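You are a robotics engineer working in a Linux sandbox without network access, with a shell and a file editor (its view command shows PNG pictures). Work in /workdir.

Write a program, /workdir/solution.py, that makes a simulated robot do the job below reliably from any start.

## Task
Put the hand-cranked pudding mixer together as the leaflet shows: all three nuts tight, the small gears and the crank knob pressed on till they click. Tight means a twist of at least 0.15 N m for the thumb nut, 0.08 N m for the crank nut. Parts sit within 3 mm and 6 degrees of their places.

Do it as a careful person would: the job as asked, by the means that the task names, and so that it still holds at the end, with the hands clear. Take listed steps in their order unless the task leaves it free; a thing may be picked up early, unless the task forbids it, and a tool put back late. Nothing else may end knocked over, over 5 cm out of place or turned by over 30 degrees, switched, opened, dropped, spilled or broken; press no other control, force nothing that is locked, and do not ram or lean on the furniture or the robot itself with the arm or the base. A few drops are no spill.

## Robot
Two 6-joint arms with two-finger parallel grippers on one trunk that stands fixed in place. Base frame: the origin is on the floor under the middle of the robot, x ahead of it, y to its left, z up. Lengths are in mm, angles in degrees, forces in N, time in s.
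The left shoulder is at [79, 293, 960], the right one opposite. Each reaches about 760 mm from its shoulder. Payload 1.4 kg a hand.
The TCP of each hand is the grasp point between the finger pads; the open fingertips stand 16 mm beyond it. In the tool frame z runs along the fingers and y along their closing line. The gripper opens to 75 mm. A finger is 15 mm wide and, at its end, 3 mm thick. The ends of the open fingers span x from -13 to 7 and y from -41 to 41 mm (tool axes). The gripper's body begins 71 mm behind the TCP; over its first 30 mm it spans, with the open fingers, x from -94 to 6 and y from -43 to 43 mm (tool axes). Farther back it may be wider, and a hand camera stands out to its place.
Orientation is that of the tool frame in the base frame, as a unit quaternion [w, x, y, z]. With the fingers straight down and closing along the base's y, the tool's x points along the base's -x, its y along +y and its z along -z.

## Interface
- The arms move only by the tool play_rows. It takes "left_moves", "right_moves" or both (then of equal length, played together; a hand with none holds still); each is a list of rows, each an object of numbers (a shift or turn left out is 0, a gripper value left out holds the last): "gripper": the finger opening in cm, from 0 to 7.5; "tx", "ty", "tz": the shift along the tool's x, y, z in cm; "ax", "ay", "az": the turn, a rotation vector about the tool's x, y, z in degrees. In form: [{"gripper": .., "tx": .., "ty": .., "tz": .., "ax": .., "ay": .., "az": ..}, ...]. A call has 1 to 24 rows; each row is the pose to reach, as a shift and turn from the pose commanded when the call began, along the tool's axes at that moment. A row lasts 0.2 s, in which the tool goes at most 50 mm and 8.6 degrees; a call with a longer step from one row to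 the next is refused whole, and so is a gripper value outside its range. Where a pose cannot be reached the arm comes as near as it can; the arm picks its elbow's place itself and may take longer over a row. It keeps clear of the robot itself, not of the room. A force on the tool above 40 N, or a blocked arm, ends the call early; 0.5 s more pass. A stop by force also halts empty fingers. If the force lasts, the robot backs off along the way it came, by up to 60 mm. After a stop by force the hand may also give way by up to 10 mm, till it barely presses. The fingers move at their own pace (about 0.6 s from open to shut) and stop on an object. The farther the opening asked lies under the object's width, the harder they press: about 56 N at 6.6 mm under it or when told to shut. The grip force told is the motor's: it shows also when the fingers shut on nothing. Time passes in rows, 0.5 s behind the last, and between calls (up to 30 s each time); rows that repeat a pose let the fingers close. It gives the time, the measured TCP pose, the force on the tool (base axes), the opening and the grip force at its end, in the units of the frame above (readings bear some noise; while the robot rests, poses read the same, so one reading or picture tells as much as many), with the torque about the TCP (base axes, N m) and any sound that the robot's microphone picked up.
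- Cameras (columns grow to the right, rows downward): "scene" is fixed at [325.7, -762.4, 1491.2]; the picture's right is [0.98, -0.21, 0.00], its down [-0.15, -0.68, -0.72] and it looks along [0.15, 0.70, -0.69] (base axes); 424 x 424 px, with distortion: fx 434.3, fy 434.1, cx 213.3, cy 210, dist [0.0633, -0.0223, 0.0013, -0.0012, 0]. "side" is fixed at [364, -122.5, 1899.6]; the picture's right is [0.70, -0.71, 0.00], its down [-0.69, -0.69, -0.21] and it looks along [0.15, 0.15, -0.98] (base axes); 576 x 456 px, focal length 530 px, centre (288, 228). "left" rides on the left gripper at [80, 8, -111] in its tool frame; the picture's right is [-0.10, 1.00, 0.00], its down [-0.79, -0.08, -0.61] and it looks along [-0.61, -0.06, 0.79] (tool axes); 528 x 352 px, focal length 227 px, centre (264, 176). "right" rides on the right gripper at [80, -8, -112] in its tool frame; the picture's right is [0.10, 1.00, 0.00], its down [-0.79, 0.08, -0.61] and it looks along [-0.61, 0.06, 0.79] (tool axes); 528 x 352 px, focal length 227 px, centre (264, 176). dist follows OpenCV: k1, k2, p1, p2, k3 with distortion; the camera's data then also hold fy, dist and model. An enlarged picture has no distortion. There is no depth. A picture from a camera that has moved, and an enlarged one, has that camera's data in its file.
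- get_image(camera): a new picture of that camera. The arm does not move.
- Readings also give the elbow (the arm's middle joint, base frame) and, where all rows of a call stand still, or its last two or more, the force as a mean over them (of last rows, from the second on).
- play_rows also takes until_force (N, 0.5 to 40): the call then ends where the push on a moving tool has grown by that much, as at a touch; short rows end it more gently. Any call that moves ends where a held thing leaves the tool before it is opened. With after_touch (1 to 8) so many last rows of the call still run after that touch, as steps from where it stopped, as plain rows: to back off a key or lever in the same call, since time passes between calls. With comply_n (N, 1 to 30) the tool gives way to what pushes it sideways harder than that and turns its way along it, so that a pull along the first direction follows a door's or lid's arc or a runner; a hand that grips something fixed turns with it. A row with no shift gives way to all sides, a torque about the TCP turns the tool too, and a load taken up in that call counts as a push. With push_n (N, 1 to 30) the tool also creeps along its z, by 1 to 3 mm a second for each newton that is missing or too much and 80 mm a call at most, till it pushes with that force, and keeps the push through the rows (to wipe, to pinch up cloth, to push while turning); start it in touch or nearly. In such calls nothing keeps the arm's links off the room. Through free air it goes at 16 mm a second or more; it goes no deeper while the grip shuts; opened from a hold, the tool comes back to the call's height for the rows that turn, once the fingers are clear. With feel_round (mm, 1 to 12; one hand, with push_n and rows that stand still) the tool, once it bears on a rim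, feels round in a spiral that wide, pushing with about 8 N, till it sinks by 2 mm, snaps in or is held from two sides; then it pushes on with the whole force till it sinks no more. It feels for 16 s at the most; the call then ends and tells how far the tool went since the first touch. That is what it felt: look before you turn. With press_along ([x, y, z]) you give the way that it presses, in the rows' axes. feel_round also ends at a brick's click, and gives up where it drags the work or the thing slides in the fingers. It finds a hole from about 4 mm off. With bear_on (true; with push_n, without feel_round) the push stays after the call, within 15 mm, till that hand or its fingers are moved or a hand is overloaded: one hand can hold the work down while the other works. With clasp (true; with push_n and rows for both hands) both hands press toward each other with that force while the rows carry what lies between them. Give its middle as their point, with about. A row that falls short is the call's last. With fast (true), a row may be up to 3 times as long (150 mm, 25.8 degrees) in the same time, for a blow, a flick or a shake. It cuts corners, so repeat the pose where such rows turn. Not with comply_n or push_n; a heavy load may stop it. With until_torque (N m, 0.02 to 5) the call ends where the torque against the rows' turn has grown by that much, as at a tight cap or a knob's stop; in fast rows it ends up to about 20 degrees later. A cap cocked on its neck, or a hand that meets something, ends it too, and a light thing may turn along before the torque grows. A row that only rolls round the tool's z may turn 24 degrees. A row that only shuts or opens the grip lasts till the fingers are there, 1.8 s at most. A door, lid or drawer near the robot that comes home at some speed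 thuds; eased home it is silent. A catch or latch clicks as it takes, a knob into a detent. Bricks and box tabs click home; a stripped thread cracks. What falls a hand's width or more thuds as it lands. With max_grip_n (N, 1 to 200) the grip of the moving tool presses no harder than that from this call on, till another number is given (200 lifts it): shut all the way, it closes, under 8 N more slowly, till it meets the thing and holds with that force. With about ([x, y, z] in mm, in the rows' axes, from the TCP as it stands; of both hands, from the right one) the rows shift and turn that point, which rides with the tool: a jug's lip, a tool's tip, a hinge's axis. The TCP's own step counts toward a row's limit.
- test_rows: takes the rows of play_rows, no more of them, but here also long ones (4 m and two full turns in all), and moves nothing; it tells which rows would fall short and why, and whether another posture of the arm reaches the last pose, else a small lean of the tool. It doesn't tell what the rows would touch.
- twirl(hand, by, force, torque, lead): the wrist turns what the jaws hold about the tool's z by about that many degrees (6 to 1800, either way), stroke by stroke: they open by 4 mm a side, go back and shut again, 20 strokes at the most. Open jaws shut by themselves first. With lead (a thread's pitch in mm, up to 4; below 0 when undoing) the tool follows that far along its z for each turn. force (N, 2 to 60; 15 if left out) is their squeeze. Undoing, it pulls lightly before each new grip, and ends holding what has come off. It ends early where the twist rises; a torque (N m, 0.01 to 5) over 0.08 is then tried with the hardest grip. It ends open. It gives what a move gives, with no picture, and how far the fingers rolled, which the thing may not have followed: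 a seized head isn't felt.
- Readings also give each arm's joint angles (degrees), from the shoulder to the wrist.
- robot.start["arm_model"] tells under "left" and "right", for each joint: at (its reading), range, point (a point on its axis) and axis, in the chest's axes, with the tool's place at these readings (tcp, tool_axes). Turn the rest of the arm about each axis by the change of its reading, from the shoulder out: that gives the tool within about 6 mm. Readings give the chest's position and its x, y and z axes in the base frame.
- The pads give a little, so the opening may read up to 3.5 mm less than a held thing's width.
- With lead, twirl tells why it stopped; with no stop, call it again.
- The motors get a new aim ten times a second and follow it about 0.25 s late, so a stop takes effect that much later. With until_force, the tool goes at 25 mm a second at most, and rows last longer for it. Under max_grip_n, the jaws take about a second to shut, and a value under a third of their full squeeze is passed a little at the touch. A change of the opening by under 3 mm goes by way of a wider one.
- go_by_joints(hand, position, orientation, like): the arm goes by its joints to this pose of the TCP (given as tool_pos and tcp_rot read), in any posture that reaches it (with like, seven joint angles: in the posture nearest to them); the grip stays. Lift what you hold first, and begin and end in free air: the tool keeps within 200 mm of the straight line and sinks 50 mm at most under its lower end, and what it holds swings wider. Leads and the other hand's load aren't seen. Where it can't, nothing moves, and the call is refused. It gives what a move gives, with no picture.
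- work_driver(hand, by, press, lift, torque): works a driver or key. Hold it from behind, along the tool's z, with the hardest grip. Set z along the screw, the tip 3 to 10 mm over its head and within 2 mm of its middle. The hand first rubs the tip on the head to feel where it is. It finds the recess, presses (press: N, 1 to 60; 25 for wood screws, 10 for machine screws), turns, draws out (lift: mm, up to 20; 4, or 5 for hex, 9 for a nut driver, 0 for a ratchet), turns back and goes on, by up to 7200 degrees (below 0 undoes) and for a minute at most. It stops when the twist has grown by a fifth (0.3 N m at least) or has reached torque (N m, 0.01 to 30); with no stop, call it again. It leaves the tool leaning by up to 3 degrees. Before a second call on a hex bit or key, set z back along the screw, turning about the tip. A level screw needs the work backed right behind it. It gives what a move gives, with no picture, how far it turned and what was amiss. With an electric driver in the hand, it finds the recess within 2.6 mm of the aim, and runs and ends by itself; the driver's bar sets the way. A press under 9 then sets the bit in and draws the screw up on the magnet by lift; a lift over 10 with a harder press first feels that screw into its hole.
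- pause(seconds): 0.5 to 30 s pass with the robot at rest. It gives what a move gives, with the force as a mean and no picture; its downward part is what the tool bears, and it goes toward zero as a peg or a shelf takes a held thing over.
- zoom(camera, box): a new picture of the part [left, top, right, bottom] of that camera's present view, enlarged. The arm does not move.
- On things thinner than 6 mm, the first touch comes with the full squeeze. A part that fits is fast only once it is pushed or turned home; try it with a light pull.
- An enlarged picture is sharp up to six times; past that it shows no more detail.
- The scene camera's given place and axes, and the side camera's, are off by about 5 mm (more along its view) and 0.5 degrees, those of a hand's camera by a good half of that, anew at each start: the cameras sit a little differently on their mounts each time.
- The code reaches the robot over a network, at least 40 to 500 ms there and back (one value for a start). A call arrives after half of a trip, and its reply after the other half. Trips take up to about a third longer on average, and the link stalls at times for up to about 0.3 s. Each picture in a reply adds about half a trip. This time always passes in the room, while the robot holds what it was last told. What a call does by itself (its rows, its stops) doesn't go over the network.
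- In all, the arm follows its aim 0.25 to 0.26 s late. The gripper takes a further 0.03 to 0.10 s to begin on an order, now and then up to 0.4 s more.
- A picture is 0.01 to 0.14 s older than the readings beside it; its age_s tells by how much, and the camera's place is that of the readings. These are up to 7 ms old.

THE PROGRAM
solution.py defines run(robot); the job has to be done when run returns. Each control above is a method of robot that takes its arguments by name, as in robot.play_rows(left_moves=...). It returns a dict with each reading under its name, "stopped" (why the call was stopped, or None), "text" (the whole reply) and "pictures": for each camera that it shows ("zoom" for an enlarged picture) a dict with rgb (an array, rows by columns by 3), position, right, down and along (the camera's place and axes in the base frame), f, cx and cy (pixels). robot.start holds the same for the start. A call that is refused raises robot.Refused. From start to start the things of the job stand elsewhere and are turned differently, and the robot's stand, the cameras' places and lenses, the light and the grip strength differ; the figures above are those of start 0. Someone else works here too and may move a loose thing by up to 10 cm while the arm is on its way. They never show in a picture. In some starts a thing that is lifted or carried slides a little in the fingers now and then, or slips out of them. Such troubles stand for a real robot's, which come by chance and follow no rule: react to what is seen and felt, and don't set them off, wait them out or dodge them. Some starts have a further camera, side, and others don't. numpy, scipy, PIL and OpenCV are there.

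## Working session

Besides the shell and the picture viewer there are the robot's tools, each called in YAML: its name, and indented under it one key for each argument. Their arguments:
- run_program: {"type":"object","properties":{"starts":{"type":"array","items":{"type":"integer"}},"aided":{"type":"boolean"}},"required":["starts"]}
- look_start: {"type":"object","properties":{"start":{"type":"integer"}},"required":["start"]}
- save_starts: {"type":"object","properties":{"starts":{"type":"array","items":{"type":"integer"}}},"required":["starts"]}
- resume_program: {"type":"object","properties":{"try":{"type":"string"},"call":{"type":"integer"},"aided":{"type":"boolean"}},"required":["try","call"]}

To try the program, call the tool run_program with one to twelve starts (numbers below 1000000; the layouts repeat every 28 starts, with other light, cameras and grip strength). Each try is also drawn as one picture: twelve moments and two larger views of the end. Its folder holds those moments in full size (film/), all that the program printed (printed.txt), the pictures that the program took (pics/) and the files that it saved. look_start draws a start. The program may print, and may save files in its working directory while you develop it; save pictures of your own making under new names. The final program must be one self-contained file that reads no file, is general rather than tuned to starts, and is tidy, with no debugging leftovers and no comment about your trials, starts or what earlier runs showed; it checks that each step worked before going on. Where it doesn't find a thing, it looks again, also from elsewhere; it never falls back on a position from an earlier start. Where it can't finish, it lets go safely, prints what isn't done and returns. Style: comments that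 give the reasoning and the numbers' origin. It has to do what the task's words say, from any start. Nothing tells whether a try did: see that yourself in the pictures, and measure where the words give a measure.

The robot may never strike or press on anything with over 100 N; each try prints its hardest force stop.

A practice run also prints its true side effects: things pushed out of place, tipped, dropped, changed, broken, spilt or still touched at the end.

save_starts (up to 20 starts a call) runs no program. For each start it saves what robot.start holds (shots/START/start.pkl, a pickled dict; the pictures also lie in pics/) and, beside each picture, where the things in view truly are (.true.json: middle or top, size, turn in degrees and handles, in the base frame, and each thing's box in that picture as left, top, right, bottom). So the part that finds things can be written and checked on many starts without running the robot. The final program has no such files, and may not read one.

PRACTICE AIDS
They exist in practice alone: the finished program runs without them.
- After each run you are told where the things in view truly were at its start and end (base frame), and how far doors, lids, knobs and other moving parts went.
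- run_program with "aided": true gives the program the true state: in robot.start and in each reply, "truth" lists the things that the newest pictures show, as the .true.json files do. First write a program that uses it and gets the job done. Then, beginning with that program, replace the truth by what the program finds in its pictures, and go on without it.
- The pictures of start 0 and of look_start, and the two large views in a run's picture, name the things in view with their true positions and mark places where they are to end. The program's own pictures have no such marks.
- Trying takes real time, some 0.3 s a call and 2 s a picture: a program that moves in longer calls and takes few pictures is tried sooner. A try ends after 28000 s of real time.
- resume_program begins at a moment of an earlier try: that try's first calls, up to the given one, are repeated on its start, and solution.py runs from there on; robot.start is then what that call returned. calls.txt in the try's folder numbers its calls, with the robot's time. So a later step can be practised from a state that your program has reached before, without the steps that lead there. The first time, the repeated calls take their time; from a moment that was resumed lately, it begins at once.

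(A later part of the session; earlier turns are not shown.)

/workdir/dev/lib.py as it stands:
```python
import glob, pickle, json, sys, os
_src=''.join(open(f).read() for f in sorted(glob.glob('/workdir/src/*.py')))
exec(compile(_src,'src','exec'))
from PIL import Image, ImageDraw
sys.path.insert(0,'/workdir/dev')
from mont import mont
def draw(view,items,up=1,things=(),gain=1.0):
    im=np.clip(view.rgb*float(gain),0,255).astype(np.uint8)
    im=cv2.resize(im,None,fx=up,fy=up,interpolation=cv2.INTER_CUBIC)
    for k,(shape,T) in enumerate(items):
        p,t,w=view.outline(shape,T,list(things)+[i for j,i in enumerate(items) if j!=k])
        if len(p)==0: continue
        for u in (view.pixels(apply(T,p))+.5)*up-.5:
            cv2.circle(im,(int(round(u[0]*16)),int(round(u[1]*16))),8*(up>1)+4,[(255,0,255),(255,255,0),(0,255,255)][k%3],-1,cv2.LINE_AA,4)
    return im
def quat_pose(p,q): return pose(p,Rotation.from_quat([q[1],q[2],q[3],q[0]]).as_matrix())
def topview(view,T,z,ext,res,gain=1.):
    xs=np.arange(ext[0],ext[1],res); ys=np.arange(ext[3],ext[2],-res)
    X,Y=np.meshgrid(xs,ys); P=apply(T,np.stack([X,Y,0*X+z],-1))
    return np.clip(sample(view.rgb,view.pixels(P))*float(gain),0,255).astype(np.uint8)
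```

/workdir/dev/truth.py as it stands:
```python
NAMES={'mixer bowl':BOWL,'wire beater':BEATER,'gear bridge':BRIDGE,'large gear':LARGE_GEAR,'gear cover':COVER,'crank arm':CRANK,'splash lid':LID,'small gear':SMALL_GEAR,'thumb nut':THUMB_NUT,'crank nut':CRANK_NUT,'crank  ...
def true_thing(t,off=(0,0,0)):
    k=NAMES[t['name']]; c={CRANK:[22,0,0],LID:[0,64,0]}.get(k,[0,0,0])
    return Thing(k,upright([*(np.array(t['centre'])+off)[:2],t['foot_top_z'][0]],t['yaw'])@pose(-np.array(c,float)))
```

```bash
cd /workdir; cat dev/pics.py; cat dev/state.py; cat dev/tap.py; ls runs/044_start20; grep -n "zoom\|get_image" runs/044_start20/calls.txt | wc -l; sed -n 1,5p runs/044_start20/calls.txt | cut -c1-250
```

```text
exec(open('/workdir/dev/orb.py').read())
KK={k.name:k for k in PARTS+(BOWL,TRAY,TUBE)}
def load(path):
    d=json.load(open(path+'.json')); d['rgb']=np.array(Image.open(path+'.png').convert('RGB')); return View(d)
exec(open('/workdir/dev/tap.py').read().split('def debug')[0]); exec(open('/workdir/dev/truth.py').read()); exec(open('/workdir/dev/state.py').read())
def world(path,start=0,cls=Fitter):
    st=pickle.load(open(path,'rb')); r=type('R',(),{})(); r.start=pickle.load(open(f'/workdir/shots/{start}/start.pkl','rb')); r.start.update(st['start']); r.seen=[]
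    return load_state(cls(r),st)
def view_of(a,path,opening):
    v=load(path); a.read=v.told@inv(a.told_mount); a.opening=opening; v.T=a.T@a.mount; v.cover=a.cover(); return v
def debug(*a): print(*a)
def pics_upto(d,calls):
    fs=[f[:-5] for f in sorted(glob.glob(d+'/pics/*.json'),key=lambda f:int(f.split('/')[-1].split('_')[0])) if '.true' not in f and '/000_' not in f]
    ns=[int(l.split()[0]) for l in open(d+'/calls.txt') if l.split() and l.split()[-1] in('get_image','zoom')]
    ns=ns[len(ns)-len(fs):]
    return [f for f,k in zip(fs,ns) if k<=calls]
def at_state(run,tag,n=2,back=0):
    d=f'/workdir/runs/{run}'; L=world(f'{d}/state_{tag}.pkl'); fs=pics_upto(d,pickle.load(open(f'{d}/state_{tag}.pkl','rb'))['calls'])
    a=L.busy; fs=fs[len(fs)-n-back:len(fs)-back]
    return L,a,[view_of(a,f,a.opening) for f in fs]
def overlay(L,a,v,up=1,gain=1,extra=()):
    items=[(L.mixer(),L.bowl.T)]+([(a.held.shape,v.T@inv(a.mount)@a.hold)] if a.held else [])+list(extra)
    v=copy.copy(v); v.cover=v.cover[:1]
    return draw(v,items,up,gain=gain)
import base64, zlib
class _KINDS(dict):
    def __missing__(s,n): return Fallen(s[n[0]],*n[1:]) if isinstance(n,tuple) else stances(s[n[:-1]])[int(n[-1])]
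class _KN(dict):
    def __missing__(s,k): return (k.name,k.lean,float(Rotation.from_matrix(k.stance[:3,:3]).as_euler('ZYZ',degrees=True)[2]) if k.lean<180 else 0) if k.lean else k.name
KINDS=_KINDS({p.name:p for p in PARTS+(BOWL,TRAY,TUBE)}); KN=_KN()
def dump(L,tag):
    th=L.things
    d=dict(things=[(KN[t.kind],t.T,None,t.tight) for t in th],mounted=[th.index(t) for t in L.mounted],
        start={k:L.robot.start0[k] for k in('arm_model','chest position')},busy=L.arms.index(L.busy),tried=[(KN[k],T) for k,T in L.tried],
        arms=[dict({k:getattr(a,k) for k in('errors','aim','lag','tries','mount','told_mount','hold','read','opening')},held=th.index(a.held) if a.held in th else None,
                   grip=a.grip and dict(vars(a.grip),kind=KN[a.grip.kind])) for a in L.arms],
        attrs={k:v for k,v in vars(L).items() if isinstance(v,(int,float,bool,np.ndarray,np.floating))})
    n=len(L.robot.log)-1+L.robot.before
    d['calls']=n; pickle.dump(d,open(f'state_{tag}.pkl','wb')); debug('== STATE',tag,'call',n,'t',round(time.time()-T0))
def load_state(L,d,live=False):
    L.things=[]
    for n,T,home,tight in d['things']:
        t=Thing(KINDS[n],pose(T[:3,3],Rotation.from_matrix(T[:3,:3]).as_matrix())); t.tight=tight; L.things.append(t)
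    L.mounted=[L.things[i] for i in d['mounted']]; L.busy=L.arms[d['busy']]; L.tried=[(KINDS[n],T) for n,T in d['tried']]
    L.bowl=[t for t in L.things if t.kind is BOWL][0]; vars(L).update(d['attrs'])
    for a,s in zip(L.arms,d['arms']):
        vars(a).update({k:v for k,v in s.items() if not(live and k in('read','opening'))}); a.held=None if s['held'] is None else L.things[s['held']]; a.told_mounts=[a.told_mount]
        if s['grip']: a.grip=Grip.__new__(Grip); vars(a.grip).update(s['grip'],kind=KINDS[s['grip']['kind']])
    return L
def restore(cls,robot,blob):
    st=dict(robot._r.pause(seconds=0.5))
    d=min((pickle.loads(zlib.decompress(base64.b64decode(b))) for b in blob),key=lambda d:sum(norm(a['read'][:3,3]-st[n+'_tool_pos']) for a,n in zip(d['arms'],('left','right'))))
    st.update(d['start'])
    st['pictures']={n:robot._r.get_image(camera=n)['pictures'][n] for n in('left','right')}
    robot.start=robot.start0=st; robot.before=d['calls']+3
    return load_state(cls(robot),d,True)
def truth_near(L,kind,seat):
    T=L.robot.seen; b=[t for t in T if t['name']=='mixer bowl']
    if not b: return None
    b=b[0]
    yaw=b['yaw']+np.clip(wrap(yaw_of(L.bowl.T)-b['yaw'],180),-.5,.5)+180*(abs(wrap(yaw_of(L.bowl.T)-b['yaw']))>90)
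    B=inv(upright(np.array(b['centre'])-[0,0,56],yaw))
    c=[(gap(B@shifted(true_thing(t).T,(t['centre'][2]-t['size'][2]/2-t['foot_top_z'][0])*UP),seat),t) for t in T if NAMES.get(t['name']) is kind]
    if not c: return None
    g,t=min(c,key=lambda p:norm(p[0][:3]))
    return f"{g[:3].round(1)} y{round(g[5])} t{t['tilt']}"+(f" BOWLTILT {b['tilt']}" if b['tilt'] else '')
T0=time.time(); NT=[0]
def on_trouble(L):
    NT[0]+=1; dump(L,f'trouble{NT[0]}')
    debug('   truth:','; '.join(f"{t['name']} {t['centre']} y{t['yaw']} t{t['tilt']}" for t in L.robot.seen if t['name'] in NAMES and (t['tilt']>4 or NAMES[t['name']] in L.missing() or t['name']=='mixer bowl' or any(a.held and a.held.kind is NAMES[t['name']] for a in L.arms))))
def surveyed(L):
    dump(L,'surveyed')
    tr=[t for t in L.robot.every.values() if t['name'] in NAMES]; b=[t for t in tr if t['name']=='mixer bowl']
    if b:
        off=L.bowl.T[:3,3]+56*UP-b[0]['centre']; tr=[true_thing(t,off) for t in tr]; out=[]
        for t in L.things:
            e=min([(round(norm((t.T-x.T)[:2,3])),round(wrap(yaw_of(t.T)-yaw_of(x.T),t.kind.period or 1e-6)*(t.kind.period>20))) for x in tr if x.kind is t.kind]+[(999,0)])
            if t.kind is not TUBE and (e[0]>4 or abs(e[1])>4): out.append(f'{t.kind.name} {e}')
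        debug('SURVEY off:',out,'missing',[k.name for k in L.missing()])
def final_truth(L):
    if not L.robot.truth: return
    L.robot.get_image(camera='scene')
    for t in L.mounted: debug('FINAL',t.kind.name,truth_near(L,t.kind,inv(L.bowl.T)@t.T))
def from_truth(L):
    """skip the survey"""
    L.robot.get_image(camera='scene')
    tr=[t for t in L.robot.every.values() if t['name'] in NAMES]; b=[t for t in tr if t['name']=='mixer bowl'][0]
    off=L.bowl.T[:3,3]+56*UP-b['centre']
    for t in tr[::-1]:
        th=true_thing(t,off)
        if sum(x.kind is th.kind for x in L.things)<th.kind.count and not any(overlap(th,x) for x in L.things): L.things.append(th)
    for k in L.missing():
        if k.handles: debug('NOT IN TRUTH',k.name); k.count=sum(x.kind is k for x in L.things)
def truth_of(L,thing):
    m=apply(thing.T,thing.kind.middle); c=[t for t in L.robot.seen if NAMES.get(t['name']) is thing.kind.part]
    if not c: return None
    t=min(c,key=lambda t:norm((m-t['centre'])[:2])); return f"at {m.round()} y{round(yaw_of(thing.T))} l{round(lean_of(thing.T))} true {t['centre']} y{t['yaw']} t{t['tilt']}"

def debug_if(c,*a):
    if c: debug(*a)
def debug_survey(L): surveyed(L)
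def debug_trouble(L,t): debug("TROUBLE",t); on_trouble(L)
def debug_dump(*a): dump(*a)
def debug_end(L,left): debug("THE END",[s.kind.name for s in left]); final_truth(L)
def debug_tap(r): return Tap(r)
def _rays(self, pixels):
    flat = (np.asarray(pixels, float) - self.centre) / self.f
    return np.concatenate([flat, np.ones_like(flat[..., :1])], -1) @ self.T[:3, :3].T
def _on_plane(self, pixels, z):
    rays = self.rays(pixels)
    return self.eye + rays * (z - self.eye[2]) / np.minimum(rays[..., 2:], -1e-3)
View.rays,View.on_plane=_rays,_on_plane
Arm.force=property(lambda s:np.array(s.reply.get(s.name+"_contact_force",0),float))
_take=Arm.take
def _take2(s,r): _take(s,r); s.reply=r
Arm.take=_take2

import pickle, time
LIMIT=4500
np.set_printoptions(suppress=True, linewidth=200, precision=2)
def debug(*a):
    with open('debug.txt','a') as f: print(*a,file=f)
class Tap:
    """records calls"""
    def __init__(s, robot):
        s._r = robot; s.start = s.start0 = robot.start; s.Refused = robot.Refused; s.log = [('start', {}, None)]; s.truth = robot.start.get('truth'); s.before=0
        s.seen=list(s.truth or []); s.pics=0; s.every={}
    def __getattr__(s, name):
        f = getattr(s._r, name)
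        def g(**kw):
            if time.time()-T0>LIMIT: debug('OUT OF TIME'); raise SystemError('dev time limit')
            try: r = f(**kw)
            except s.Refused as e:
                debug('REFUSED',name,e); raise
            s.log.append((name, kw, None))
            extra=[l for l in r['text'].split('\n') if not any(k in l for k in('time:','_tool_pos','_tcp_rot','_contact_force','_moment','_grip_','_joint angles','_elbow','chest','joints allow','mean force','.png','age_s','the torque grew','stops so far'))]+([r['stopped']] if r.get('stopped') and 'limit' in r['stopped'] else [])
            if extra and name not in('get_image','zoom'): debug('   >>',len(s.log)-1+s.before,name,' | '.join(extra)[:400])
            if r.get('truth'):
                s.truth = r['truth']; names={t['name'] for t in s.truth}
                s.seen=list(s.truth)+[t for t in s.seen if t['name'] not in names]
                for t in s.truth: s.every[t['name'],tuple(t['centre'][:2])]=t
            s.last=r
            return r
        return g
calls.txt
film
film.png
pics
printed.txt
solution.py
501
1 3.0 s play_rows
2 5.7 s play_rows
3 5.8 s get_image
4 6.0 s get_image
5 9.8 s play_rows
```

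```bash
cd /workdir; cat src/27_parts.py; cat src/50_arm.py
```

```text
# ======================================================================================
# The parts, measured in close pictures (mm). Each stands on z = 0; x is its long axis.
# ======================================================================================

TABLE = 720.0       # height of the table's top; the calibration ties each arm to it
# How far from the mixer's middle the studs, the beaters, the cover's pins and the crank's pin are.
STUD, SOCKET, PIN, THROW = 111.0, 36.0, 65.0, 50.3


def bowl_shape():
    shape = Shape(2.5)
    shape.cone(77.9, 6.4, 95.5, 90, filled=False)
    shape.circle(91.8, 90)
    shape.circle(74.3, 7.2)
    rings = [at_height(ring(radius, 32), z) for radius, z in ((77.9, 6.4), (95.5, 90), (75.8, 7.2), (92.8, 90))]
    for k in range(32):
        shape.solid(np.concatenate([points[[k - 1, k]] for points in rings]))
    shape.prism(ring(76, 32), 0, 7.2, top=0, foot=0, side=0)
    shape.pitch = 1.2
    for way in (-1, 1):
        socket, stud = (way * SOCKET, 0), (way * STUD, 0)
        shape.cone(8.9, 7.2, 8.9, 27.1, socket, foot=0.3)
        shape.circle(5.6, 27.1, socket)
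        shape.prism(box(way * 93.6, way * 125.7, -18.8, 18.8), 82.1, 89.3, top=0, foot=0, side=0)
        for z in (82.1, 89.3):
            shape.line([way * 125.7, -17, z], [way * 125.7, 17, z], 0.5)
            for y in (-18.8, 18.8):
                shape.line([way * 95.6, y, z], [way * 123.7, y, z], 0.5)
        shape.cone(3.8, 89.3, 3.8, 111, stud, top=0, foot=0)
        shape.circle(2.9, 112, stud, 0.5)
    return shape


def small_gear_shape():
    shape = Shape(0.7)
    teeth = cog(12, (10.9, -12), (13.45, -4), (13.45, 4), (10.9, 12))
    shape.prism(teeth, 0, 12, foot=0.3, side=0, filled=False)
    shape.cone(10.9, 0, 10.9, 12, top=0, foot=0, side=0)
    for tooth in teeth.reshape(12, 4, 2):
        shape.prism(tooth, 0, 12, top=0, foot=0, side=0)
        for corner in tooth[1:3]:
            shape.line([*corner, 0], [*corner, 12], 0.2)
    shape.cone(7.8, 12, 7.8, 16.2, top=0.3)
    shape.shoulder(7.8, 17, 0.8)
    return shape


def large_gear_shape():
    shape = Shape(0.9)
    teeth = cog(24, (23, 1.5), (25.5, 5.5), (25.5, 9.5), (23, 13.5))
    shape.prism(teeth, 0, 12, foot=0.3, side=0, filled=False)
    shape.cone(23.7, 0, 23.7, 12, top=0, foot=0, side=0)
    shape.rod([0, 0, 0], 25.4, [0, 0, 12], 25.4)
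    shape.cone(10, 12, 10, 24.5, top=0.5, foot=1)
    shape.prism(ring(9.3, 6, start=30), 24.5, 32.7, side=1)
    shape.loop(ring(7.85, 6, start=30), 34)
    shape.circle(4.2, 34, weight=2)
    return shape


def nut_shape(radius, height, bore):
    shape = Shape(0.6)
    flutes = cog(18, (1.021 * radius, 0), (0.979 * radius, 10))
    shape.prism(flutes, 3, height, foot=0.7, side=0, filled=False)
    for corner in flutes[::2]:
        shape.line([*corner, 3], [*corner, height], 0.15)
    shape.cone(0.99 * radius, 3, 0.99 * radius, height, top=0, foot=0, side=0)
    shape.circle(bore, height, weight=2)
    shape.cone(0.7 * radius, 0, 0.7 * radius, 3, top=0, foot=0, side=0)
    return shape


def knob_shape():
    shape = Shape(0.7)
    shape.cone(9, 0, 9, 15, top=0, foot=1)
    shape.cone(9, 15, 12, 22, top=0.5)
    shape.cone(12, 22, 12, 31.2, top=0, foot=0)
    shape.shoulder(12, 36, 4.8)
    return shape


def beater_shape():
    shape = Shape(1.2)
    shape.cone(4, 0, 4, 88, top=0)
    shape.cone(3, 90, 3, 101.3, top=0, foot=0)
    shape.cone(3, 101.3, 1.5, 104, foot=0)
    for k in range(4):
        bends = [out * heading(45 + 90 * k) + z * UP
                 for out, z in ((4, 23.4), (25.1, 27.9), (28.2, 47.6), (16.2, 65.9), (4, 70.9))]
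        for a, b in zip(bends, bends[1:]):
            shape.rod(a, 1.35, b, 1.35, 0.6)
    shape.bulk(np.r_[at_height(ring(29), 26), at_height(ring(29), 50)])
    shape.bulk(np.r_[at_height(ring(22), 50), at_height(ring(17.5), 66), at_height(ring(5), 70)])
    return shape


def bridge_shape():
    shape = Shape(1.5)
    shape.prism(box(-126, 126, -28, 28), 0, 8)
    shape.pitch = 0.8
    for way in (-1, 1):
        shape.circle(4.3, 8, (way * STUD, 0))
        shape.circle(4.2, 8, (way * SOCKET, 0))
        shape.cone(2.9, 8, 2.9, 20, (way * PIN, 0), top=0.5, foot=0.3, side=0.5)
    shape.cone(4, 8, 4, 42.5, top=0.3, foot=0.3, side=0.6)
    shape.cone(3, 42.5, 3, 53.5, top=0.6, foot=0)
    return shape


def cover_shape():
    shape = Shape(1.2)
    shape.prism(box(-55.6, 55.6, -29.5, 29.5), 0, 23)
    shape.circle(10.8, 23)
    for way in (-1, 1):
        shape.prism(box(way * 55.6, way * 73, -9, 9), 0, 4.6)
        shape.circle(3.75, 4.6, (way * PIN, 0))
    return shape


def crank_shape():
    shape = Shape(0.8)
    shape.cone(14.6, 0, 14.6, 8.5, top=0)
    shape.circle(14.6, 8.5, arc=(32, 328))
    shape.loop(ring(9.65, 6, start=30), 8.5, 1.5)
    shape.prism(box(12.5, 59, -7.5, 7.5), 0, 7.8, top=0, foot=0, side=0)
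    for z, weight in ((7.8, 1), (0, 0.5)):
        corners = at_height(box(12.5, 59, -7.5, 7.5), z)
        for a, b in zip(corners, corners[1:]):
            shape.line(a, b, weight)
    shape.cone(4, 7.8, 4, 21.5, (THROW, 0), top=0)
    shape.circle(3.1, 22.8, (THROW, 0))
    return shape


def lid_shape():
    """Its origin is the middle of its arc, which comes to lie over the middle of the bowl."""
    def segment(radius, y, count):
        angles = np.linspace(math.asin(y / radius), math.pi - math.asin(y / radius), count)
        return np.c_[np.cos(angles), np.sin(angles)] * radius

    shape = Shape(1.5)
    shape.prism(segment(98.2, 30.3, 33), 5.5, 8.1, side=0)
    shape.prism(segment(91, 33.4, 17), 0, 5.5, top=0, side=0)
    shape.pitch = 0.8
    shape.cone(7.8, 8.1, 7.8, 17.3, (0, 60), top=0, foot=1)
    shape.cone(9.8, 17.3, 9.8, 25, (0, 60), top=0, foot=1)
    shape.shoulder(9.8, 27.8, 2.8, (0, 60))
    return shape


def tray_shape():
    def outline(inset):
        return np.concatenate([ring(13 - inset, 16, (x * 124.5, y * 137), 90 * k)[:5]
                               for k, (x, y) in enumerate(((1, 1), (-1, 1), (-1, -1), (1, -1)))])

    shape = Shape(4)
    outer, inner = outline(0), outline(6)
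    shape.prism(outer, 0, 11, foot=1, side=0, filled=False)
    shape.loop(inner, 11, 0.5)
    shape.prism(inner, 0, 4, top=0, foot=0, side=0)
    for k in range(len(outer)):
        shape.bulk(np.r_[at_height(outer[[k - 1, k]], 12), at_height(inner[[k - 1, k]], 12)])
    return shape


def tube_shape():
    shape = Shape()
    shape.cone(9, 0, 9, 20)
    shape.circle(5.4, 20)
    return shape


def foot_shape(bore, collar=0):
    """What shows of a round part only when it has fallen over."""
    shape = Shape(0.6)
    shape.circle(bore, 0, weight=2)
    if collar:
        shape.cone(collar, 0, collar, 3, top=0.5, foot=1, filled=False)
    return shape


def evenly(outline, pitch):
    """Points along a closed outline, at most `pitch` apart."""
    return np.concatenate([np.linspace(a, b, math.ceil(norm(b - a) / pitch), endpoint=False)
                           for a, b in zip(outline, np.roll(outline, -1, 0))])


def underside(corners):
    """A grid of points all over the foot of a convex piece."""
    outline = cv2.convexHull(corners[:, :2].astype(np.float32))
    xs, ys = (np.arange(low + 2, high, 8.0) for low, high in zip(corners.min(0)[:2], corners.max(0)[:2]))
    inside = [(x, y) for x in xs for y in ys if cv2.pointPolygonTest(outline, (x, y), False) > 0]
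    return at_height(np.reshape(inside, (-1, 2)), corners[:, 2].min())


ANY = range(0, 360, 15)
ALONG = (0, 180)


class Kind:
    """A kind of thing, and how it is held.

    period: the turn after which it looks the same (0 if round); spins: those after which it fits
    the same; handles: for each, the lowest point that the fingertips reach on the upright line
    through it, its width, and the hand's headings that fit. All but the first are makeshifts."""

    def __init__(self, name, shape, count=1, period=360, spins=ANY, handles=()):
        self.name, self.shape, self.count, self.period = name, shape, count, period
        self.spins, self.handles = spins, handles
        self.height = shape.corners[:, 2].max()
        self.rim = at_height(evenly(cv2.convexHull(shape.corners[:, :2].astype(np.float32))[:, 0], 12), 0)
        self.points = np.concatenate([shape.corners] + [underside(corners) for corners in shape.hulls])
        self.middle = (self.rim.min(0) + self.rim.max(0)) / 2
        self.extent = lengths(self.rim - self.middle).max()
        self.part, self.lean, self.stance = self, 0, np.eye(4)


BOWL = Kind("bowl", bowl_shape(), period=180)
TRAY = Kind("tray", tray_shape(), 2, 180)
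TUBE = Kind("holder tube", tube_shape(), 2, 0)      # these stand fixed on one of the trays
BEATER = Kind("beater", beater_shape(), 2, 90, ANY, [((0, 0, 77), 8, ANY)])
BRIDGE = Kind("bridge", bridge_shape(), 1, 180, ALONG, [((0, 0, 24), 8, ANY)])
THUMB_NUT = Kind("thumb nut", nut_shape(14, 15, 4.27), 2, 20, ANY, [((0, 0, 3.5), 28, ANY), ((0, 0, 9.2), 28, ANY)])
SMALL_GEAR = Kind("small gear", small_gear_shape(), 2, 30, ANY, [((0, 0, 3), 23, ANY), ((0, 0, 7), 23, ANY)])
LARGE_GEAR = Kind("large gear", large_gear_shape(), 1, 60, range(0, 360, 60), [((0, 0, 15), 20, ANY)])
COVER = Kind("cover", cover_shape(), 1, 180, ALONG,
             [((0, 0, 8), 59, ALONG), ((0, 0, 14), 59, ALONG), ((30, 0, 14), 59, ALONG), ((-30, 0, 14), 59, ALONG)])
CRANK = Kind("crank arm", crank_shape(), 1, 360, ALONG,
             [((0, 0, 2.5), 28.4, (*range(-30, 31, 15), *range(150, 211, 15))),
              ((29, 0, 2), 15, ALONG), ((THROW, 0, 11), 8, ANY)])
CRANK_NUT = Kind("crank nut", nut_shape(12, 13, 3.23), 1, 20, ANY, [((0, 0, 3.5), 24, ANY), ((0, 0, 9.2), 24, ANY)])
KNOB = Kind("crank knob", knob_shape(), 1, 0, ANY, [((0, 0, 19), 24, ANY)])
LID = Kind("splash lid", lid_shape(), 2, 360, (0,), [((0, 60, 13), 20, ANY)])
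PARTS = (BEATER, BRIDGE, THUMB_NUT, SMALL_GEAR, LARGE_GEAR, COVER, CRANK, CRANK_NUT, KNOB, LID)


# For the parts that can turn over (the flat ones don't): the height and the width at which the fingers then
# take them, what shows of their foot, the leans at which they come to rest, which are those of the faces of
# their convex hull, and the leans from which they fall on their feet.
FALLS = {BEATER: (82, 8, None, (84, 108), (0,)),
         THUMB_NUT: (9, 28, foot_shape(4.27, 9.8), (90, 180), (10, 25, 38)),
         CRANK_NUT: (8, 24, foot_shape(3.23, 8.4), (90, 180), (10, 25, 38)),
         SMALL_GEAR: (6, 23, foot_shape(3.1), (90, 180), (10, 25, 38)),
         LARGE_GEAR: (6, 49.5, foot_shape(4.2), (90, 128, 180), (10, 25, 40, 50)),
         KNOB: (26, 24, foot_shape(4.1), (82, 180), (0, 10)),
         CRANK: (4, 28.4, None, (90, 108, 167), (10, 25, 38, 72, 78))}


class Fallen(Kind):
    """A part that lies on its side or on its head: turned by `spin` about its own z, and then leaning over
    by `lean` degrees about y. The fingers take it along y, and may let go at one of the leans `release`."""

    def __init__(self, part, lean, spin=0):
        height, width, foot, rests, feet = FALLS[part]
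        R, waist = rot([0, lean, 0]) @ rot([0, 0, spin]), height * UP
        if part is CRANK and abs(R[1, 0]) > 0.65:       # its arm is in the way at the hub, so the pin serves
            waist, width, feet = np.array([THROW, 0, 17.5]), 8, feet[:3]
        lowest = (part.shape.edges(1000 * R[1])[0] @ R[2]).min()
        stance = pose(-(R @ waist) * [1, 1, 0] - lowest * UP, R)
        # A hand can tip by some 100 degrees over the table, so a part on its head is first laid on its side.
        self.release = [angle for angle in (*feet, rests[0], rests[0] + 10) if 25 < lean - angle < 110]
        shape = Group([(shape, stance) for shape in (part.shape, foot) if shape])
        # The fingertips reach 5 mm past the waist, so that the part can't be squeezed out.
        handle = max(apply(stance, waist)[2] - 5, 2.5) * UP
        if lean == 180:
            super().__init__(part.name, shape, 0, part.period, ANY, [(handle, width, ANY)])
        else:
            super().__init__(part.name, shape, 0, 360, (0,), [(handle, width, ALONG)])
        self.part, self.lean, self.stance = part, lean, stance


@functools.lru_cache(None)
def stances(part, propped=False):
    """The ways in which a part comes to rest by itself or, if asked, also against something."""
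    if part not in FALLS:
        return (part,)
    leans = FALLS[part][3]
    if part is CRANK:
        return part, *(Fallen(part, lean, spin) for lean in leans for spin in ((83, -83) if lean < 135 else (180,)))
    between = [lean for lean in (30, 60, 120, 150) if propped and min(abs(lean - other) for other in leans) > 12]
    return part, *(Fallen(part, lean) for lean in (*between, *leans))


class Thing:
    def __init__(self, kind, T):
        self.kind, self.shape, self.T = kind, kind.shape, T
        self.tight = self.moved = False


def as_it_lies(part, T):
    """The thing for a part at pose T, whichever way up that is."""
    kind = part
    if part in FALLS and lean_of(T) > 40:
        kind = stances(part)[-1]
        if lean_of(T) < 160:
            kind = Fallen(part, *Rotation.from_matrix(T[:3, :3]).as_euler("ZYZ", degrees=True)[1:])
    return Thing(kind, T @ inv(kind.stance))


# ======================================================================================
# An arm: where it truly is by its readings, its moves and its camera
# ======================================================================================

class Trouble(Exception):
    """A step did not go as it should."""


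# A picture that shows nothing of use may also leave a fit with no solution.
MISHAPS = (Trouble, ValueError, np.linalg.LinAlgError, cv2.error)


def between(A, B, pace):
    """Even steps from pose A to pose B, each of at most `pace` mm and 7.4 degrees: the 24 rows of
    a call then stay under half a turn."""
    step = gap(B, A)
    count = max(1, math.ceil(max(norm(step[:3]) / pace, norm(step[3:]) / 7.4)))
    return [nudged(A, step * (k + 1) / count) for k in range(count)]


class Arm:
    """Poses are true ones in the table's frame, unless they are called `read` or `aim`."""

    # What the readings leave out: shift (mm) and tilt of the arm's base, the joints'
    # offsets, their sag per N m of gravity, a turn of the tool (degrees). The first row is the
    # usual value on this type of arm, the second how much it varies.
    USUAL = np.array([0, 0, 0, 0, -0.8, 0, 0, 0, 0, 0, 0, 0, 0, 0.03, 0.02, 0.3, 0.85, 0, 0, 0, 0.0])
    VARIES = np.array([12, 6, 5, 0.3, 0.35, 0.01, 0.7, 0.7, 1, 3, 2.5, 3.5, 0.01, 0.02, 0.08, 0.12, 0.3, 0.01,
                       0.15, 0.1, 0.01])
    PLAY = np.array([0.11, 0.05, 0.04, 0.04, 0.06, 0.06])       # slack in the joints, degrees

    def __init__(self, robot, name):
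        self.robot, self.name = robot, name
        model, chest = robot.start["arm_model"][name], np.round(robot.start["chest position"])
        self.linkage = Linkage(chest + [*model["point"][0][:2], model["point"][1][2]])
        self.side = 1 if name == "left" else -1
        self.errors = self.USUAL.copy()
        self.take(robot.start)
        self.aim, self.lag, self.tries, self.adrift = self.read, np.zeros(6), 0, False
        self.told_mounts = [inv(self.read) @ camera_pose(robot.start["pictures"][name])]
        self.mount = self.told_mount = self.told_mounts[0]      # the camera in the tool's frame
        self.camera = View(robot.start["pictures"][name])
        self.held = self.hold = self.grip = None        # the thing in the fingers, its pose there, the Grip
        self.clicked = False

    def take(self, reply):
        w, x, y, z = reply[self.name + "_tcp_rot"]
        self.read = pose(reply[self.name + "_tool_pos"], Rotation.from_quat([x, y, z, w]).as_matrix())
        self.opening = reply[self.name + "_grip_width"]

    def ask(self, control, **arguments):
        try:
            return getattr(self.robot, control)(**arguments)
        except self.robot.Refused as refusal:
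            raise Trouble(f"the robot refused {control}: {refusal}") from None

    def call(self, control, **arguments):
        reply = self.ask(control, **arguments)
        self.take(reply)
        self.clicked |= bool(re.search(r"heard.*(snap|click)", reply["text"]))
        return reply

    # ---- from readings to poses and back ----

    def base_error(self):
        return nudged(pose(self.linkage.base), self.errors[:6]) @ pose(-self.linkage.base)

    def model(self, q, point=None):
        """The true pose at the joint readings q. Given a point that rides with the tool, also
        how it shifts and turns with each of the errors."""
        weight = self.linkage.weight(q)
        T, points, axes = self.linkage.chain(q + self.errors[6:12] + self.errors[12:18] * weight)
        B = self.base_error()
        T = B @ T @ pose(R=rot(self.errors[18:]))
        if point is None:
            return T
        points = np.r_[[B[:3] @ [*self.linkage.base, 1]] * 3, apply(B, points), [T[:3, 3]] * 3]
        axes = np.r_[np.eye(3), axes @ B[:3, :3].T, T[:3, :3].T]
        turns = np.c_[np.radians(np.cross(axes, point - points)), axes].T
        return T, np.c_[np.eye(6)[:, :3], turns[:, :9], turns[:, 3:9] * weight, turns[:, 9:]]

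    def truly(self, read):
        return self.model(self.linkage.joints(read, nearest=True))

    @property
    def T(self):
        return self.truly(self.read)

    def joints_for(self, T, spare=2.0):
        """The joint readings at which the tool is truly at T; None if it can't get there."""
        q = self.linkage.joints(inv(self.base_error()) @ T @ pose(R=rot(-self.errors[18:])), spare < 0)
        if q is None:
            return None
        read = q - self.errors[6:12] - self.errors[12:18] * self.linkage.weight(q)
        return read if min(self.linkage.spare(q), self.linkage.spare(read)) > spare else None

    def reading_for(self, T):
        q = self.joints_for(T, spare=0.0)
        if q is None:
            raise Trouble(f"the {self.name} arm can't reach {T[:3, 3].round()}")
        return self.linkage.chain(q)[0]

    # ---- moves ----

    def play(self, aims, opening=None, after=0, **options):
        """Play poses (as read) as rows, with that opening `after` so many of them. Returns why the
        robot stopped early, if it did."""
        for first in range(0, len(aims), 24):
            rows = []
            for aim in aims[first:first + 24]:
                step = inv(self.aim) @ aim
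                numbers = np.r_[step[:3, 3] / 10, rot_vector(step)].round(4).tolist()
                rows.append(dict(zip(("tx", "ty", "tz", "ax", "ay", "az"), numbers)))
                if opening is not None and first + len(rows) > after:
                    rows[-1]["gripper"] = float(opening) / 10
            reply = self.call("play_rows", **{self.name + "_moves": rows}, **options)
            stopped = reply["stopped"]
            if "as far as the arm can" in reply["text"] or norm(gap(aim, self.read)[:3]) > 45:
                stopped = stopped or "a row fell short"
            # After a stop, or when the robot has steered by itself, only the reading tells the aim.
            self.aim = aim
            if stopped or "push_n" in options:
                self.aim, self.lag, self.tries, self.adrift = self.read, np.zeros(6), 0, True
            if stopped:
                return stopped
        return None

    def settle(self):
        """In free air the tool rests on its aim, which a load at the last stop may have hidden."""
        if self.adrift:
            self.aim, self.lag, self.tries, self.adrift = self.read, np.zeros(6), 0, False

    def line(self, aim, pace=30.0):
        """Rows from the present aim straight to another, `pace` mm or 7.4 degrees at a time."""
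        return between(self.aim, aim, pace)

    def follow(self, legs, opening=None, paces=(25, 44, 25)):
        """Go along lists of joint readings, waiting a row after each so as not to cut the corner.
        The fingers move only once the first leg has taken them clear."""
        self.settle()
        aims, self.lag, self.tries, ends = [self.aim], np.zeros(6), 0, []
        for leg, pace in zip(legs, paces):
            poses = [self.linkage.chain(q)[0] for q in leg]
            if len(between(poses[0], poses[-1], 1.0)) > 1 or leg is legs[-1]:
                for T, after in zip(poses, poses[1:] + [None]):
                    if after is None or len(between(aims[-1], after, pace)) > 1:
                        aims += between(aims[-1], T, pace)
                aims.append(aims[-1])
            ends.append(len(aims) - 1)
        stopped = self.play(aims[1:], opening, ends[0])
        if stopped:
            raise Trouble(f"the {self.name} arm was stopped on its way: {stopped}")

    def aim_for(self, T):
        return nudged(self.reading_for(T), -self.lag)

    def move(self, T, pace=30.0, opening=None, **options):
        return self.play(self.line(self.aim_for(T), pace), opening, **options)

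    def approach(self, T, times=1, away=np.zeros(3)):
        """Come down on pose T from just above and aside.

        Friction and play leave the tool a few millimetres off its aim, but always by the same
        `lag`, give or take half a millimetre, when it comes the same way. So each try improves
        the mean of that lag, and the move may go on straight down without a swerve."""
        self.settle()
        aside = unit(np.cross(UP, T[:3, 3] - self.linkage.base))
        aside = away + (aside if aside @ away >= 0 else -aside)
        for _ in range(times):
            aim = self.aim_for(T)
            via = shifted(aim, 5 * UP + 2.5 * aside)
            stopped = self.play(self.line(via, 12) + [via, shifted(aim, 2.5 * UP), aim])
            if stopped:
                raise Trouble(f"the {self.name} arm was stopped: {stopped}")
            self.tries += 1
            self.lag = self.lag + (gap(self.read, aim) - self.lag) / min(self.tries, 4)

    def rest(self, seconds=0.5):
        self.call("pause", seconds=seconds)

    # ---- the camera ----

    def cover(self):
        """What rides with the camera and hides its view."""
        back = inv(self.mount)
        hand = [(finger_shape(self.opening, edges=False), back)]
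        return hand + ([(self.held.shape, back @ self.hold)] if self.held else [])

    def close_up(self, points, margin):
        """A view enlarged round the points, with `margin` mm to spare."""
        self.camera.T = self.T @ self.mount
        return self.picture(self.camera.frame(points, margin))

    def overview(self):
        """The upper half of the picture, which the fingers leave free, at twice the size."""
        width, height = (self.camera.size // 2).tolist()
        view, beside = (self.picture([left, 0, left + width, height]) for left in (0, width))
        view.rgb, view.size = np.hstack([view.rgb, beside.rgb]), view.size * [2, 1]
        return view

    def picture(self, box=None):
        if box is None:
            picture = self.ask("get_image", camera=self.name)["pictures"][self.name]
        else:
            picture = self.ask("zoom", camera=self.name, box=box)["pictures"]["zoom"]
        # The arm creeps after a move, and the picture's own data tell where to.
        self.told_camera = camera_pose(picture)
        self.read = self.told_camera @ inv(self.told_mount)
        return View(picture, self.T @ self.mount, self.cover())

    def compare_mount(self):
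        """Straight after a picture at rest: learn where the readings put the camera on the tool."""
        self.rest()
        self.told_mounts.append(inv(self.read) @ self.told_camera)
        steps = [gap(T, self.told_mounts[0]) for T in self.told_mounts]
        self.told_mount = nudged(self.told_mounts[0], np.median(steps, 0))

    def find_mount(self, views):
        """The camera sits some millimetres off its told place; the open fingers show by how much."""
        views = [view.moved(self.told_mount) for view in views]
        fingers, spread = finger_shape(self.opening), [3, 3, 3.5, 0.25, 0.25, 0.25]
        fits = [fit(views, fingers, pose([x, y, 0]), spread, reach=3, anchor=np.eye(4))
                for x in (-4, 0, 4) for y in (-4, 0, 4)]
        self.mount = inv(max(fits, key=lambda found: found.score).T) @ self.told_mount


def calibrate(arms, sightings, T):
    """Fit the arms' errors, and the pose T of one upright thing, to sightings of that thing.

    A sighting is (arm, joint readings, the thing's pose in the camera's frame, its covariance
    there). Returns the thing's pose."""
    size = len(Arm.USUAL)
    weights = np.ones(len(sightings))
    for _ in range(6):
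        H = np.diag(np.r_[np.tile(Arm.VARIES ** -2, len(arms)), 1e-4, 1e-4, 1e-4])
        b = H @ np.r_[np.concatenate([Arm.USUAL - arm.errors for arm in arms]), 0, 0, 0]
        misfits = []
        for (arm, q, seen, covariance), weight in zip(sightings, weights):
            tool, rates = arm.model(q, T[:3, 3])
            camera = tool @ arm.mount
            turn, slack = np.kron(np.eye(2), camera[:3, :3]), rates[:, 6:12] * Arm.PLAY
            info = np.linalg.inv(turn @ covariance @ turn.T + slack @ slack.T)
            J = np.zeros((6, len(b)))
            J[:, arms.index(arm) * size:][:, :size] = rates
            J[:, -3:] = -np.eye(6)[:, [0, 1, 5]]
            miss = gap(T, camera @ seen)
            H += weight * J.T @ info @ J
            b += weight * J.T @ info @ miss
            misfits.append(math.sqrt(miss @ info @ miss / 6))
        step = np.linalg.solve(H, b)
        for k, arm in enumerate(arms):
            arm.errors = arm.errors + step[k * size:][:size]
        T = nudged(T, np.r_[step[-3:-1], 0, 0, 0, step[-1]])
        if norm(step) < 3:      # once it has closed in, let outliers count less
            weights = 1 / (1 + (np.array(misfits) / 2.5) ** 2)
    return T
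```

```bash
cd /workdir; awk '{printf "%s:%s ", $1, substr($4,1,1)} END{print ""}' runs/044_start20/calls.txt | fold -w 220 | sed -n 8,30p; cat dev/orb.py
```

```text
g 276:z 277:p 278:g 279:z 280:p 281:p 282:g 283:z 284:p 285:p 286:z 287:p 288:p 289:z 290:p 291:p 292:z 293:p 294:p 295:p 296:g 297:z 298:p 299:p 300:p 301:g 302:z 303:p 304:p 305:g 306:z 307:p 308:p 309:g 310:z 311:p 31
2:g 313:z 314:p 315:g 316:z 317:p 318:p 319:g 320:z 321:p 322:p 323:p 324:z 325:p 326:p 327:z 328:p 329:p 330:z 331:p 332:p 333:p 334:p 335:g 336:z 337:p 338:p 339:g 340:z 341:p 342:p 343:g 344:z 345:p 346:g 347:z 348:p 
349:p 350:g 351:z 352:p 353:p 354:p 355:p 356:g 357:z 358:p 359:p 360:p 361:p 362:p 363:p 364:p 365:g 366:z 367:p 368:p 369:p 370:p 371:p 372:p 373:g 374:z 375:p 376:p 377:p 378:p 379:p 380:p 381:g 382:z 383:p 384:p 385:
p 386:p 387:p 388:p 389:g 390:z 391:p 392:p 393:p 394:p 395:p 396:p 397:g 398:z 399:p 400:p 401:p 402:p 403:p 404:p 405:g 406:z 407:p 408:p 409:p 410:p 411:p 412:p 413:g 414:z 415:p 416:p 417:p 418:p 419:p 420:p 421:g 42
2:z 423:p 424:p 425:p 426:p 427:p 428:p 429:g 430:z 431:p 432:p 433:p 434:p 435:p 436:p 437:g 438:z 439:p 440:p 441:p 442:p 443:g 444:z 445:p 446:p 447:p 448:p 449:z 450:p 451:z 452:z 453:p 454:z 455:z 456:p 457:z 458:z 
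459:p 460:z 461:p 462:z 463:p 464:p 465:z 466:p 467:z 468:p 469:p 470:p 471:z 472:p 473:z 474:p 475:z 476:z 477:p 478:z 479:z 480:p 481:z 482:z 483:p 484:p 485:z 486:p 487:z 488:p 489:p 490:z 491:p 492:p 493:p 494:z 495:
p 496:p 497:z 498:p 499:p 500:z 501:p 502:z 503:p 504:z 505:p 506:p 507:z 508:p 509:p 510:z 511:z 512:p 513:z 514:z 515:p 516:z 517:z 518:p 519:z 520:z 521:p 522:z 523:z 524:p 525:z 526:z 527:p 528:z 529:z 530:p 531:z 53
2:z 533:p 534:z 535:z 536:p 537:z 538:z 539:p 540:z 541:z 542:p 543:z 544:z 545:p 546:z 547:z 548:p 549:z 550:z 551:p 552:z 553:z 554:p 555:z 556:z 557:p 558:p 559:z 560:z 561:p 562:z 563:z 564:p 565:z 566:z 567:p 568:z 
569:z 570:p 571:p 572:z 573:p 574:z 575:p 576:z 577:p 578:z 579:p 580:p 581:z 582:p 583:z 584:p 585:p 586:z 587:z 588:p 589:z 590:z 591:p 592:z 593:z 594:p 595:z 596:z 597:p 598:z 599:z 600:p 601:z 602:z 603:p 604:z 605:
z 606:p 607:z 608:z 609:p 610:z 611:z 612:p 613:z 614:z 615:p 616:z 617:z 618:p 619:z 620:z 621:p 622:z 623:z 624:p 625:z 626:z 627:p 628:z 629:z 630:p 631:z 632:z 633:p 634:p 635:z 636:z 637:p 638:z 639:z 640:p 641:z 64
2:z 643:p 644:z 645:z 646:p 647:z 648:p 649:z 650:p 651:p 652:p 653:z 654:z 655:p 656:z 657:z 658:p 659:z 660:z 661:p 662:z 663:z 664:p 665:z 666:z 667:p 668:z 669:z 670:p 671:z 672:z 673:p 674:z 675:z 676:p 677:z 678:z 
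679:p 680:z 681:z 682:p 683:z 684:z 685:p 686:z 687:z 688:p 689:p 690:z 691:z 692:p 693:z 694:z 695:p 696:z 697:z 698:p 699:z 700:z 701:p 702:z 703:z 704:p 705:z 706:z 707:p 708:z 709:z 710:p 711:z 712:z 713:p 714:z 715:
p 716:z 717:p 718:p 719:z 720:p 721:p 722:p 723:p 724:p 725:p 726:z 727:p 728:z 729:z 730:p 731:z 732:z 733:p 734:z 735:z 736:p 737:z 738:z 739:p 740:z 741:z 742:p 743:z 744:z 745:p 746:z 747:z 748:p 749:z 750:z 751:p 75
2:z 753:z 754:p 755:z 756:z 757:p 758:z 759:z 760:p 761:z 762:z 763:p 764:z 765:z 766:p 767:z 768:z 769:p 770:z 771:z 772:p 773:z 774:z 775:p 776:p 777:z 778:z 779:p 780:z 781:z 782:p 783:z 784:z 785:p 786:z 787:z 788:p 
789:p 790:p 791:z 792:p 793:z 794:p 795:p 796:z 797:p 798:z 799:p 800:p 801:p 802:z 803:p 804:z 805:p 806:z 807:z 808:p 809:z 810:z 811:p 812:z 813:z 814:p 815:z 816:z 817:p 818:z 819:z 820:p 821:z 822:z 823:p 824:z 825:
z 826:p 827:z 828:z 829:p 830:z 831:z 832:p 833:z 834:z 835:p 836:z 837:z 838:p 839:z 840:z 841:p 842:z 843:z 844:p 845:z 846:z 847:p 848:z 849:z 850:p 851:z 852:z 853:p 854:p 855:z 856:z 857:p 858:z 859:z 860:p 861:z 86
2:z 863:p 864:z 865:z 866:p 867:p 868:z 869:p 870:z 871:p 872:p 873:z 874:p 875:p 876:z 877:p 878:z 879:p 880:p 881:z 882:p 883:z 884:p 885:p 886:z 887:p 888:p 889:p 890:z 891:z 892:p 893:z 894:z 895:p 896:z 897:z 898:p 
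899:z 900:z 901:p 902:z 903:z 904:p 905:z 906:z 907:p 908:z 909:z 910:p 911:z 912:z 913:p 914:z 915:z 916:p 917:z 918:z 919:p 920:z 921:z 922:p 923:z 924:z 925:p 926:p 927:z 928:z 929:p 930:z 931:z 932:p 933:z 934:z 935:
p 936:z 937:z 938:p 939:z 940:z 941:p 942:z 943:z 944:p 945:z 946:z 947:p 948:z 949:z 950:p 951:z 952:p 953:z 954:p 955:p 956:z 957:p 958:p 959:z 960:p 961:z 962:p 963:p 964:p 965:z 966:p 967:z 968:p 969:p 970:p 971:p 
exec(open('/workdir/dev/lib.py').read()); exec(open('/workdir/dev/ba.py').read())
np.set_printoptions(suppress=True,linewidth=250,precision=2)
def orbits(name,runs=None):
    """[(truth pose, [views])]"""
    res=[]
    for f in sorted(glob.glob('/workdir/runs/*/out.pkl')):
        if runs and not any(r in f for r in runs): continue
        out=pickle.load(open(f,'rb'))
        if not isinstance(out,dict) or 'off' not in out: continue
        O=[o for o in out['orbit'] if o[2]['name']==name]
        if not O: continue
        t=O[0][2]; T=upright([*(np.array(t['centre'])+out['off'])[:2],t['foot_top_z'][0]],t['yaw'])
        vs=[View(p,None,[(finger_shape(75,False),inv(out['mount'][h]))]) for h,p,_ in O]
        res.append((T,vs,t))
    return res
def upr(v,im):
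    """turn the picture so that up is up"""
    return im[::-1,::-1] if v.T[2,1]>0 else im
def bright(im):
    im=im.astype(np.float32); g=230/max(np.percentile(im,98),40)
    return (255*np.clip(im*g/255,0,1)**.75).astype(np.uint8)
def sheet(ims,cols,path='/tmp/a.png',scale=1.):
    ims=[cv2.resize(np.ascontiguousarray(i),None,fx=scale,fy=scale,interpolation=cv2.INTER_AREA if scale<1 else cv2.INTER_CUBIC) for i in ims]
    h=max(i.shape[0] for i in ims); w=max(i.shape[1] for i in ims); rows=-(-len(ims)//cols); S=np.zeros((rows*h,cols*w,3),np.uint8)
    for k,i in enumerate(ims): S[k//cols*h:,k%cols*w:][:i.shape[0],:i.shape[1]]=i
    Image.fromarray(S).save(path)
def crop(v,im,T,r,h,size=260,up=1):
    c=(v.pixels(apply(T,[0,0,h/2]))+.5)*up; s=v.scale(T[:3,3])*math.hypot(r,h/2)*1.1*up; k=size/2/s
    return upr(v,cv2.warpAffine(im,np.array([[k,0,size/2-k*c[0]],[0,k,size/2-k*c[1]]]),(size,size),flags=cv2.INTER_CUBIC))
```

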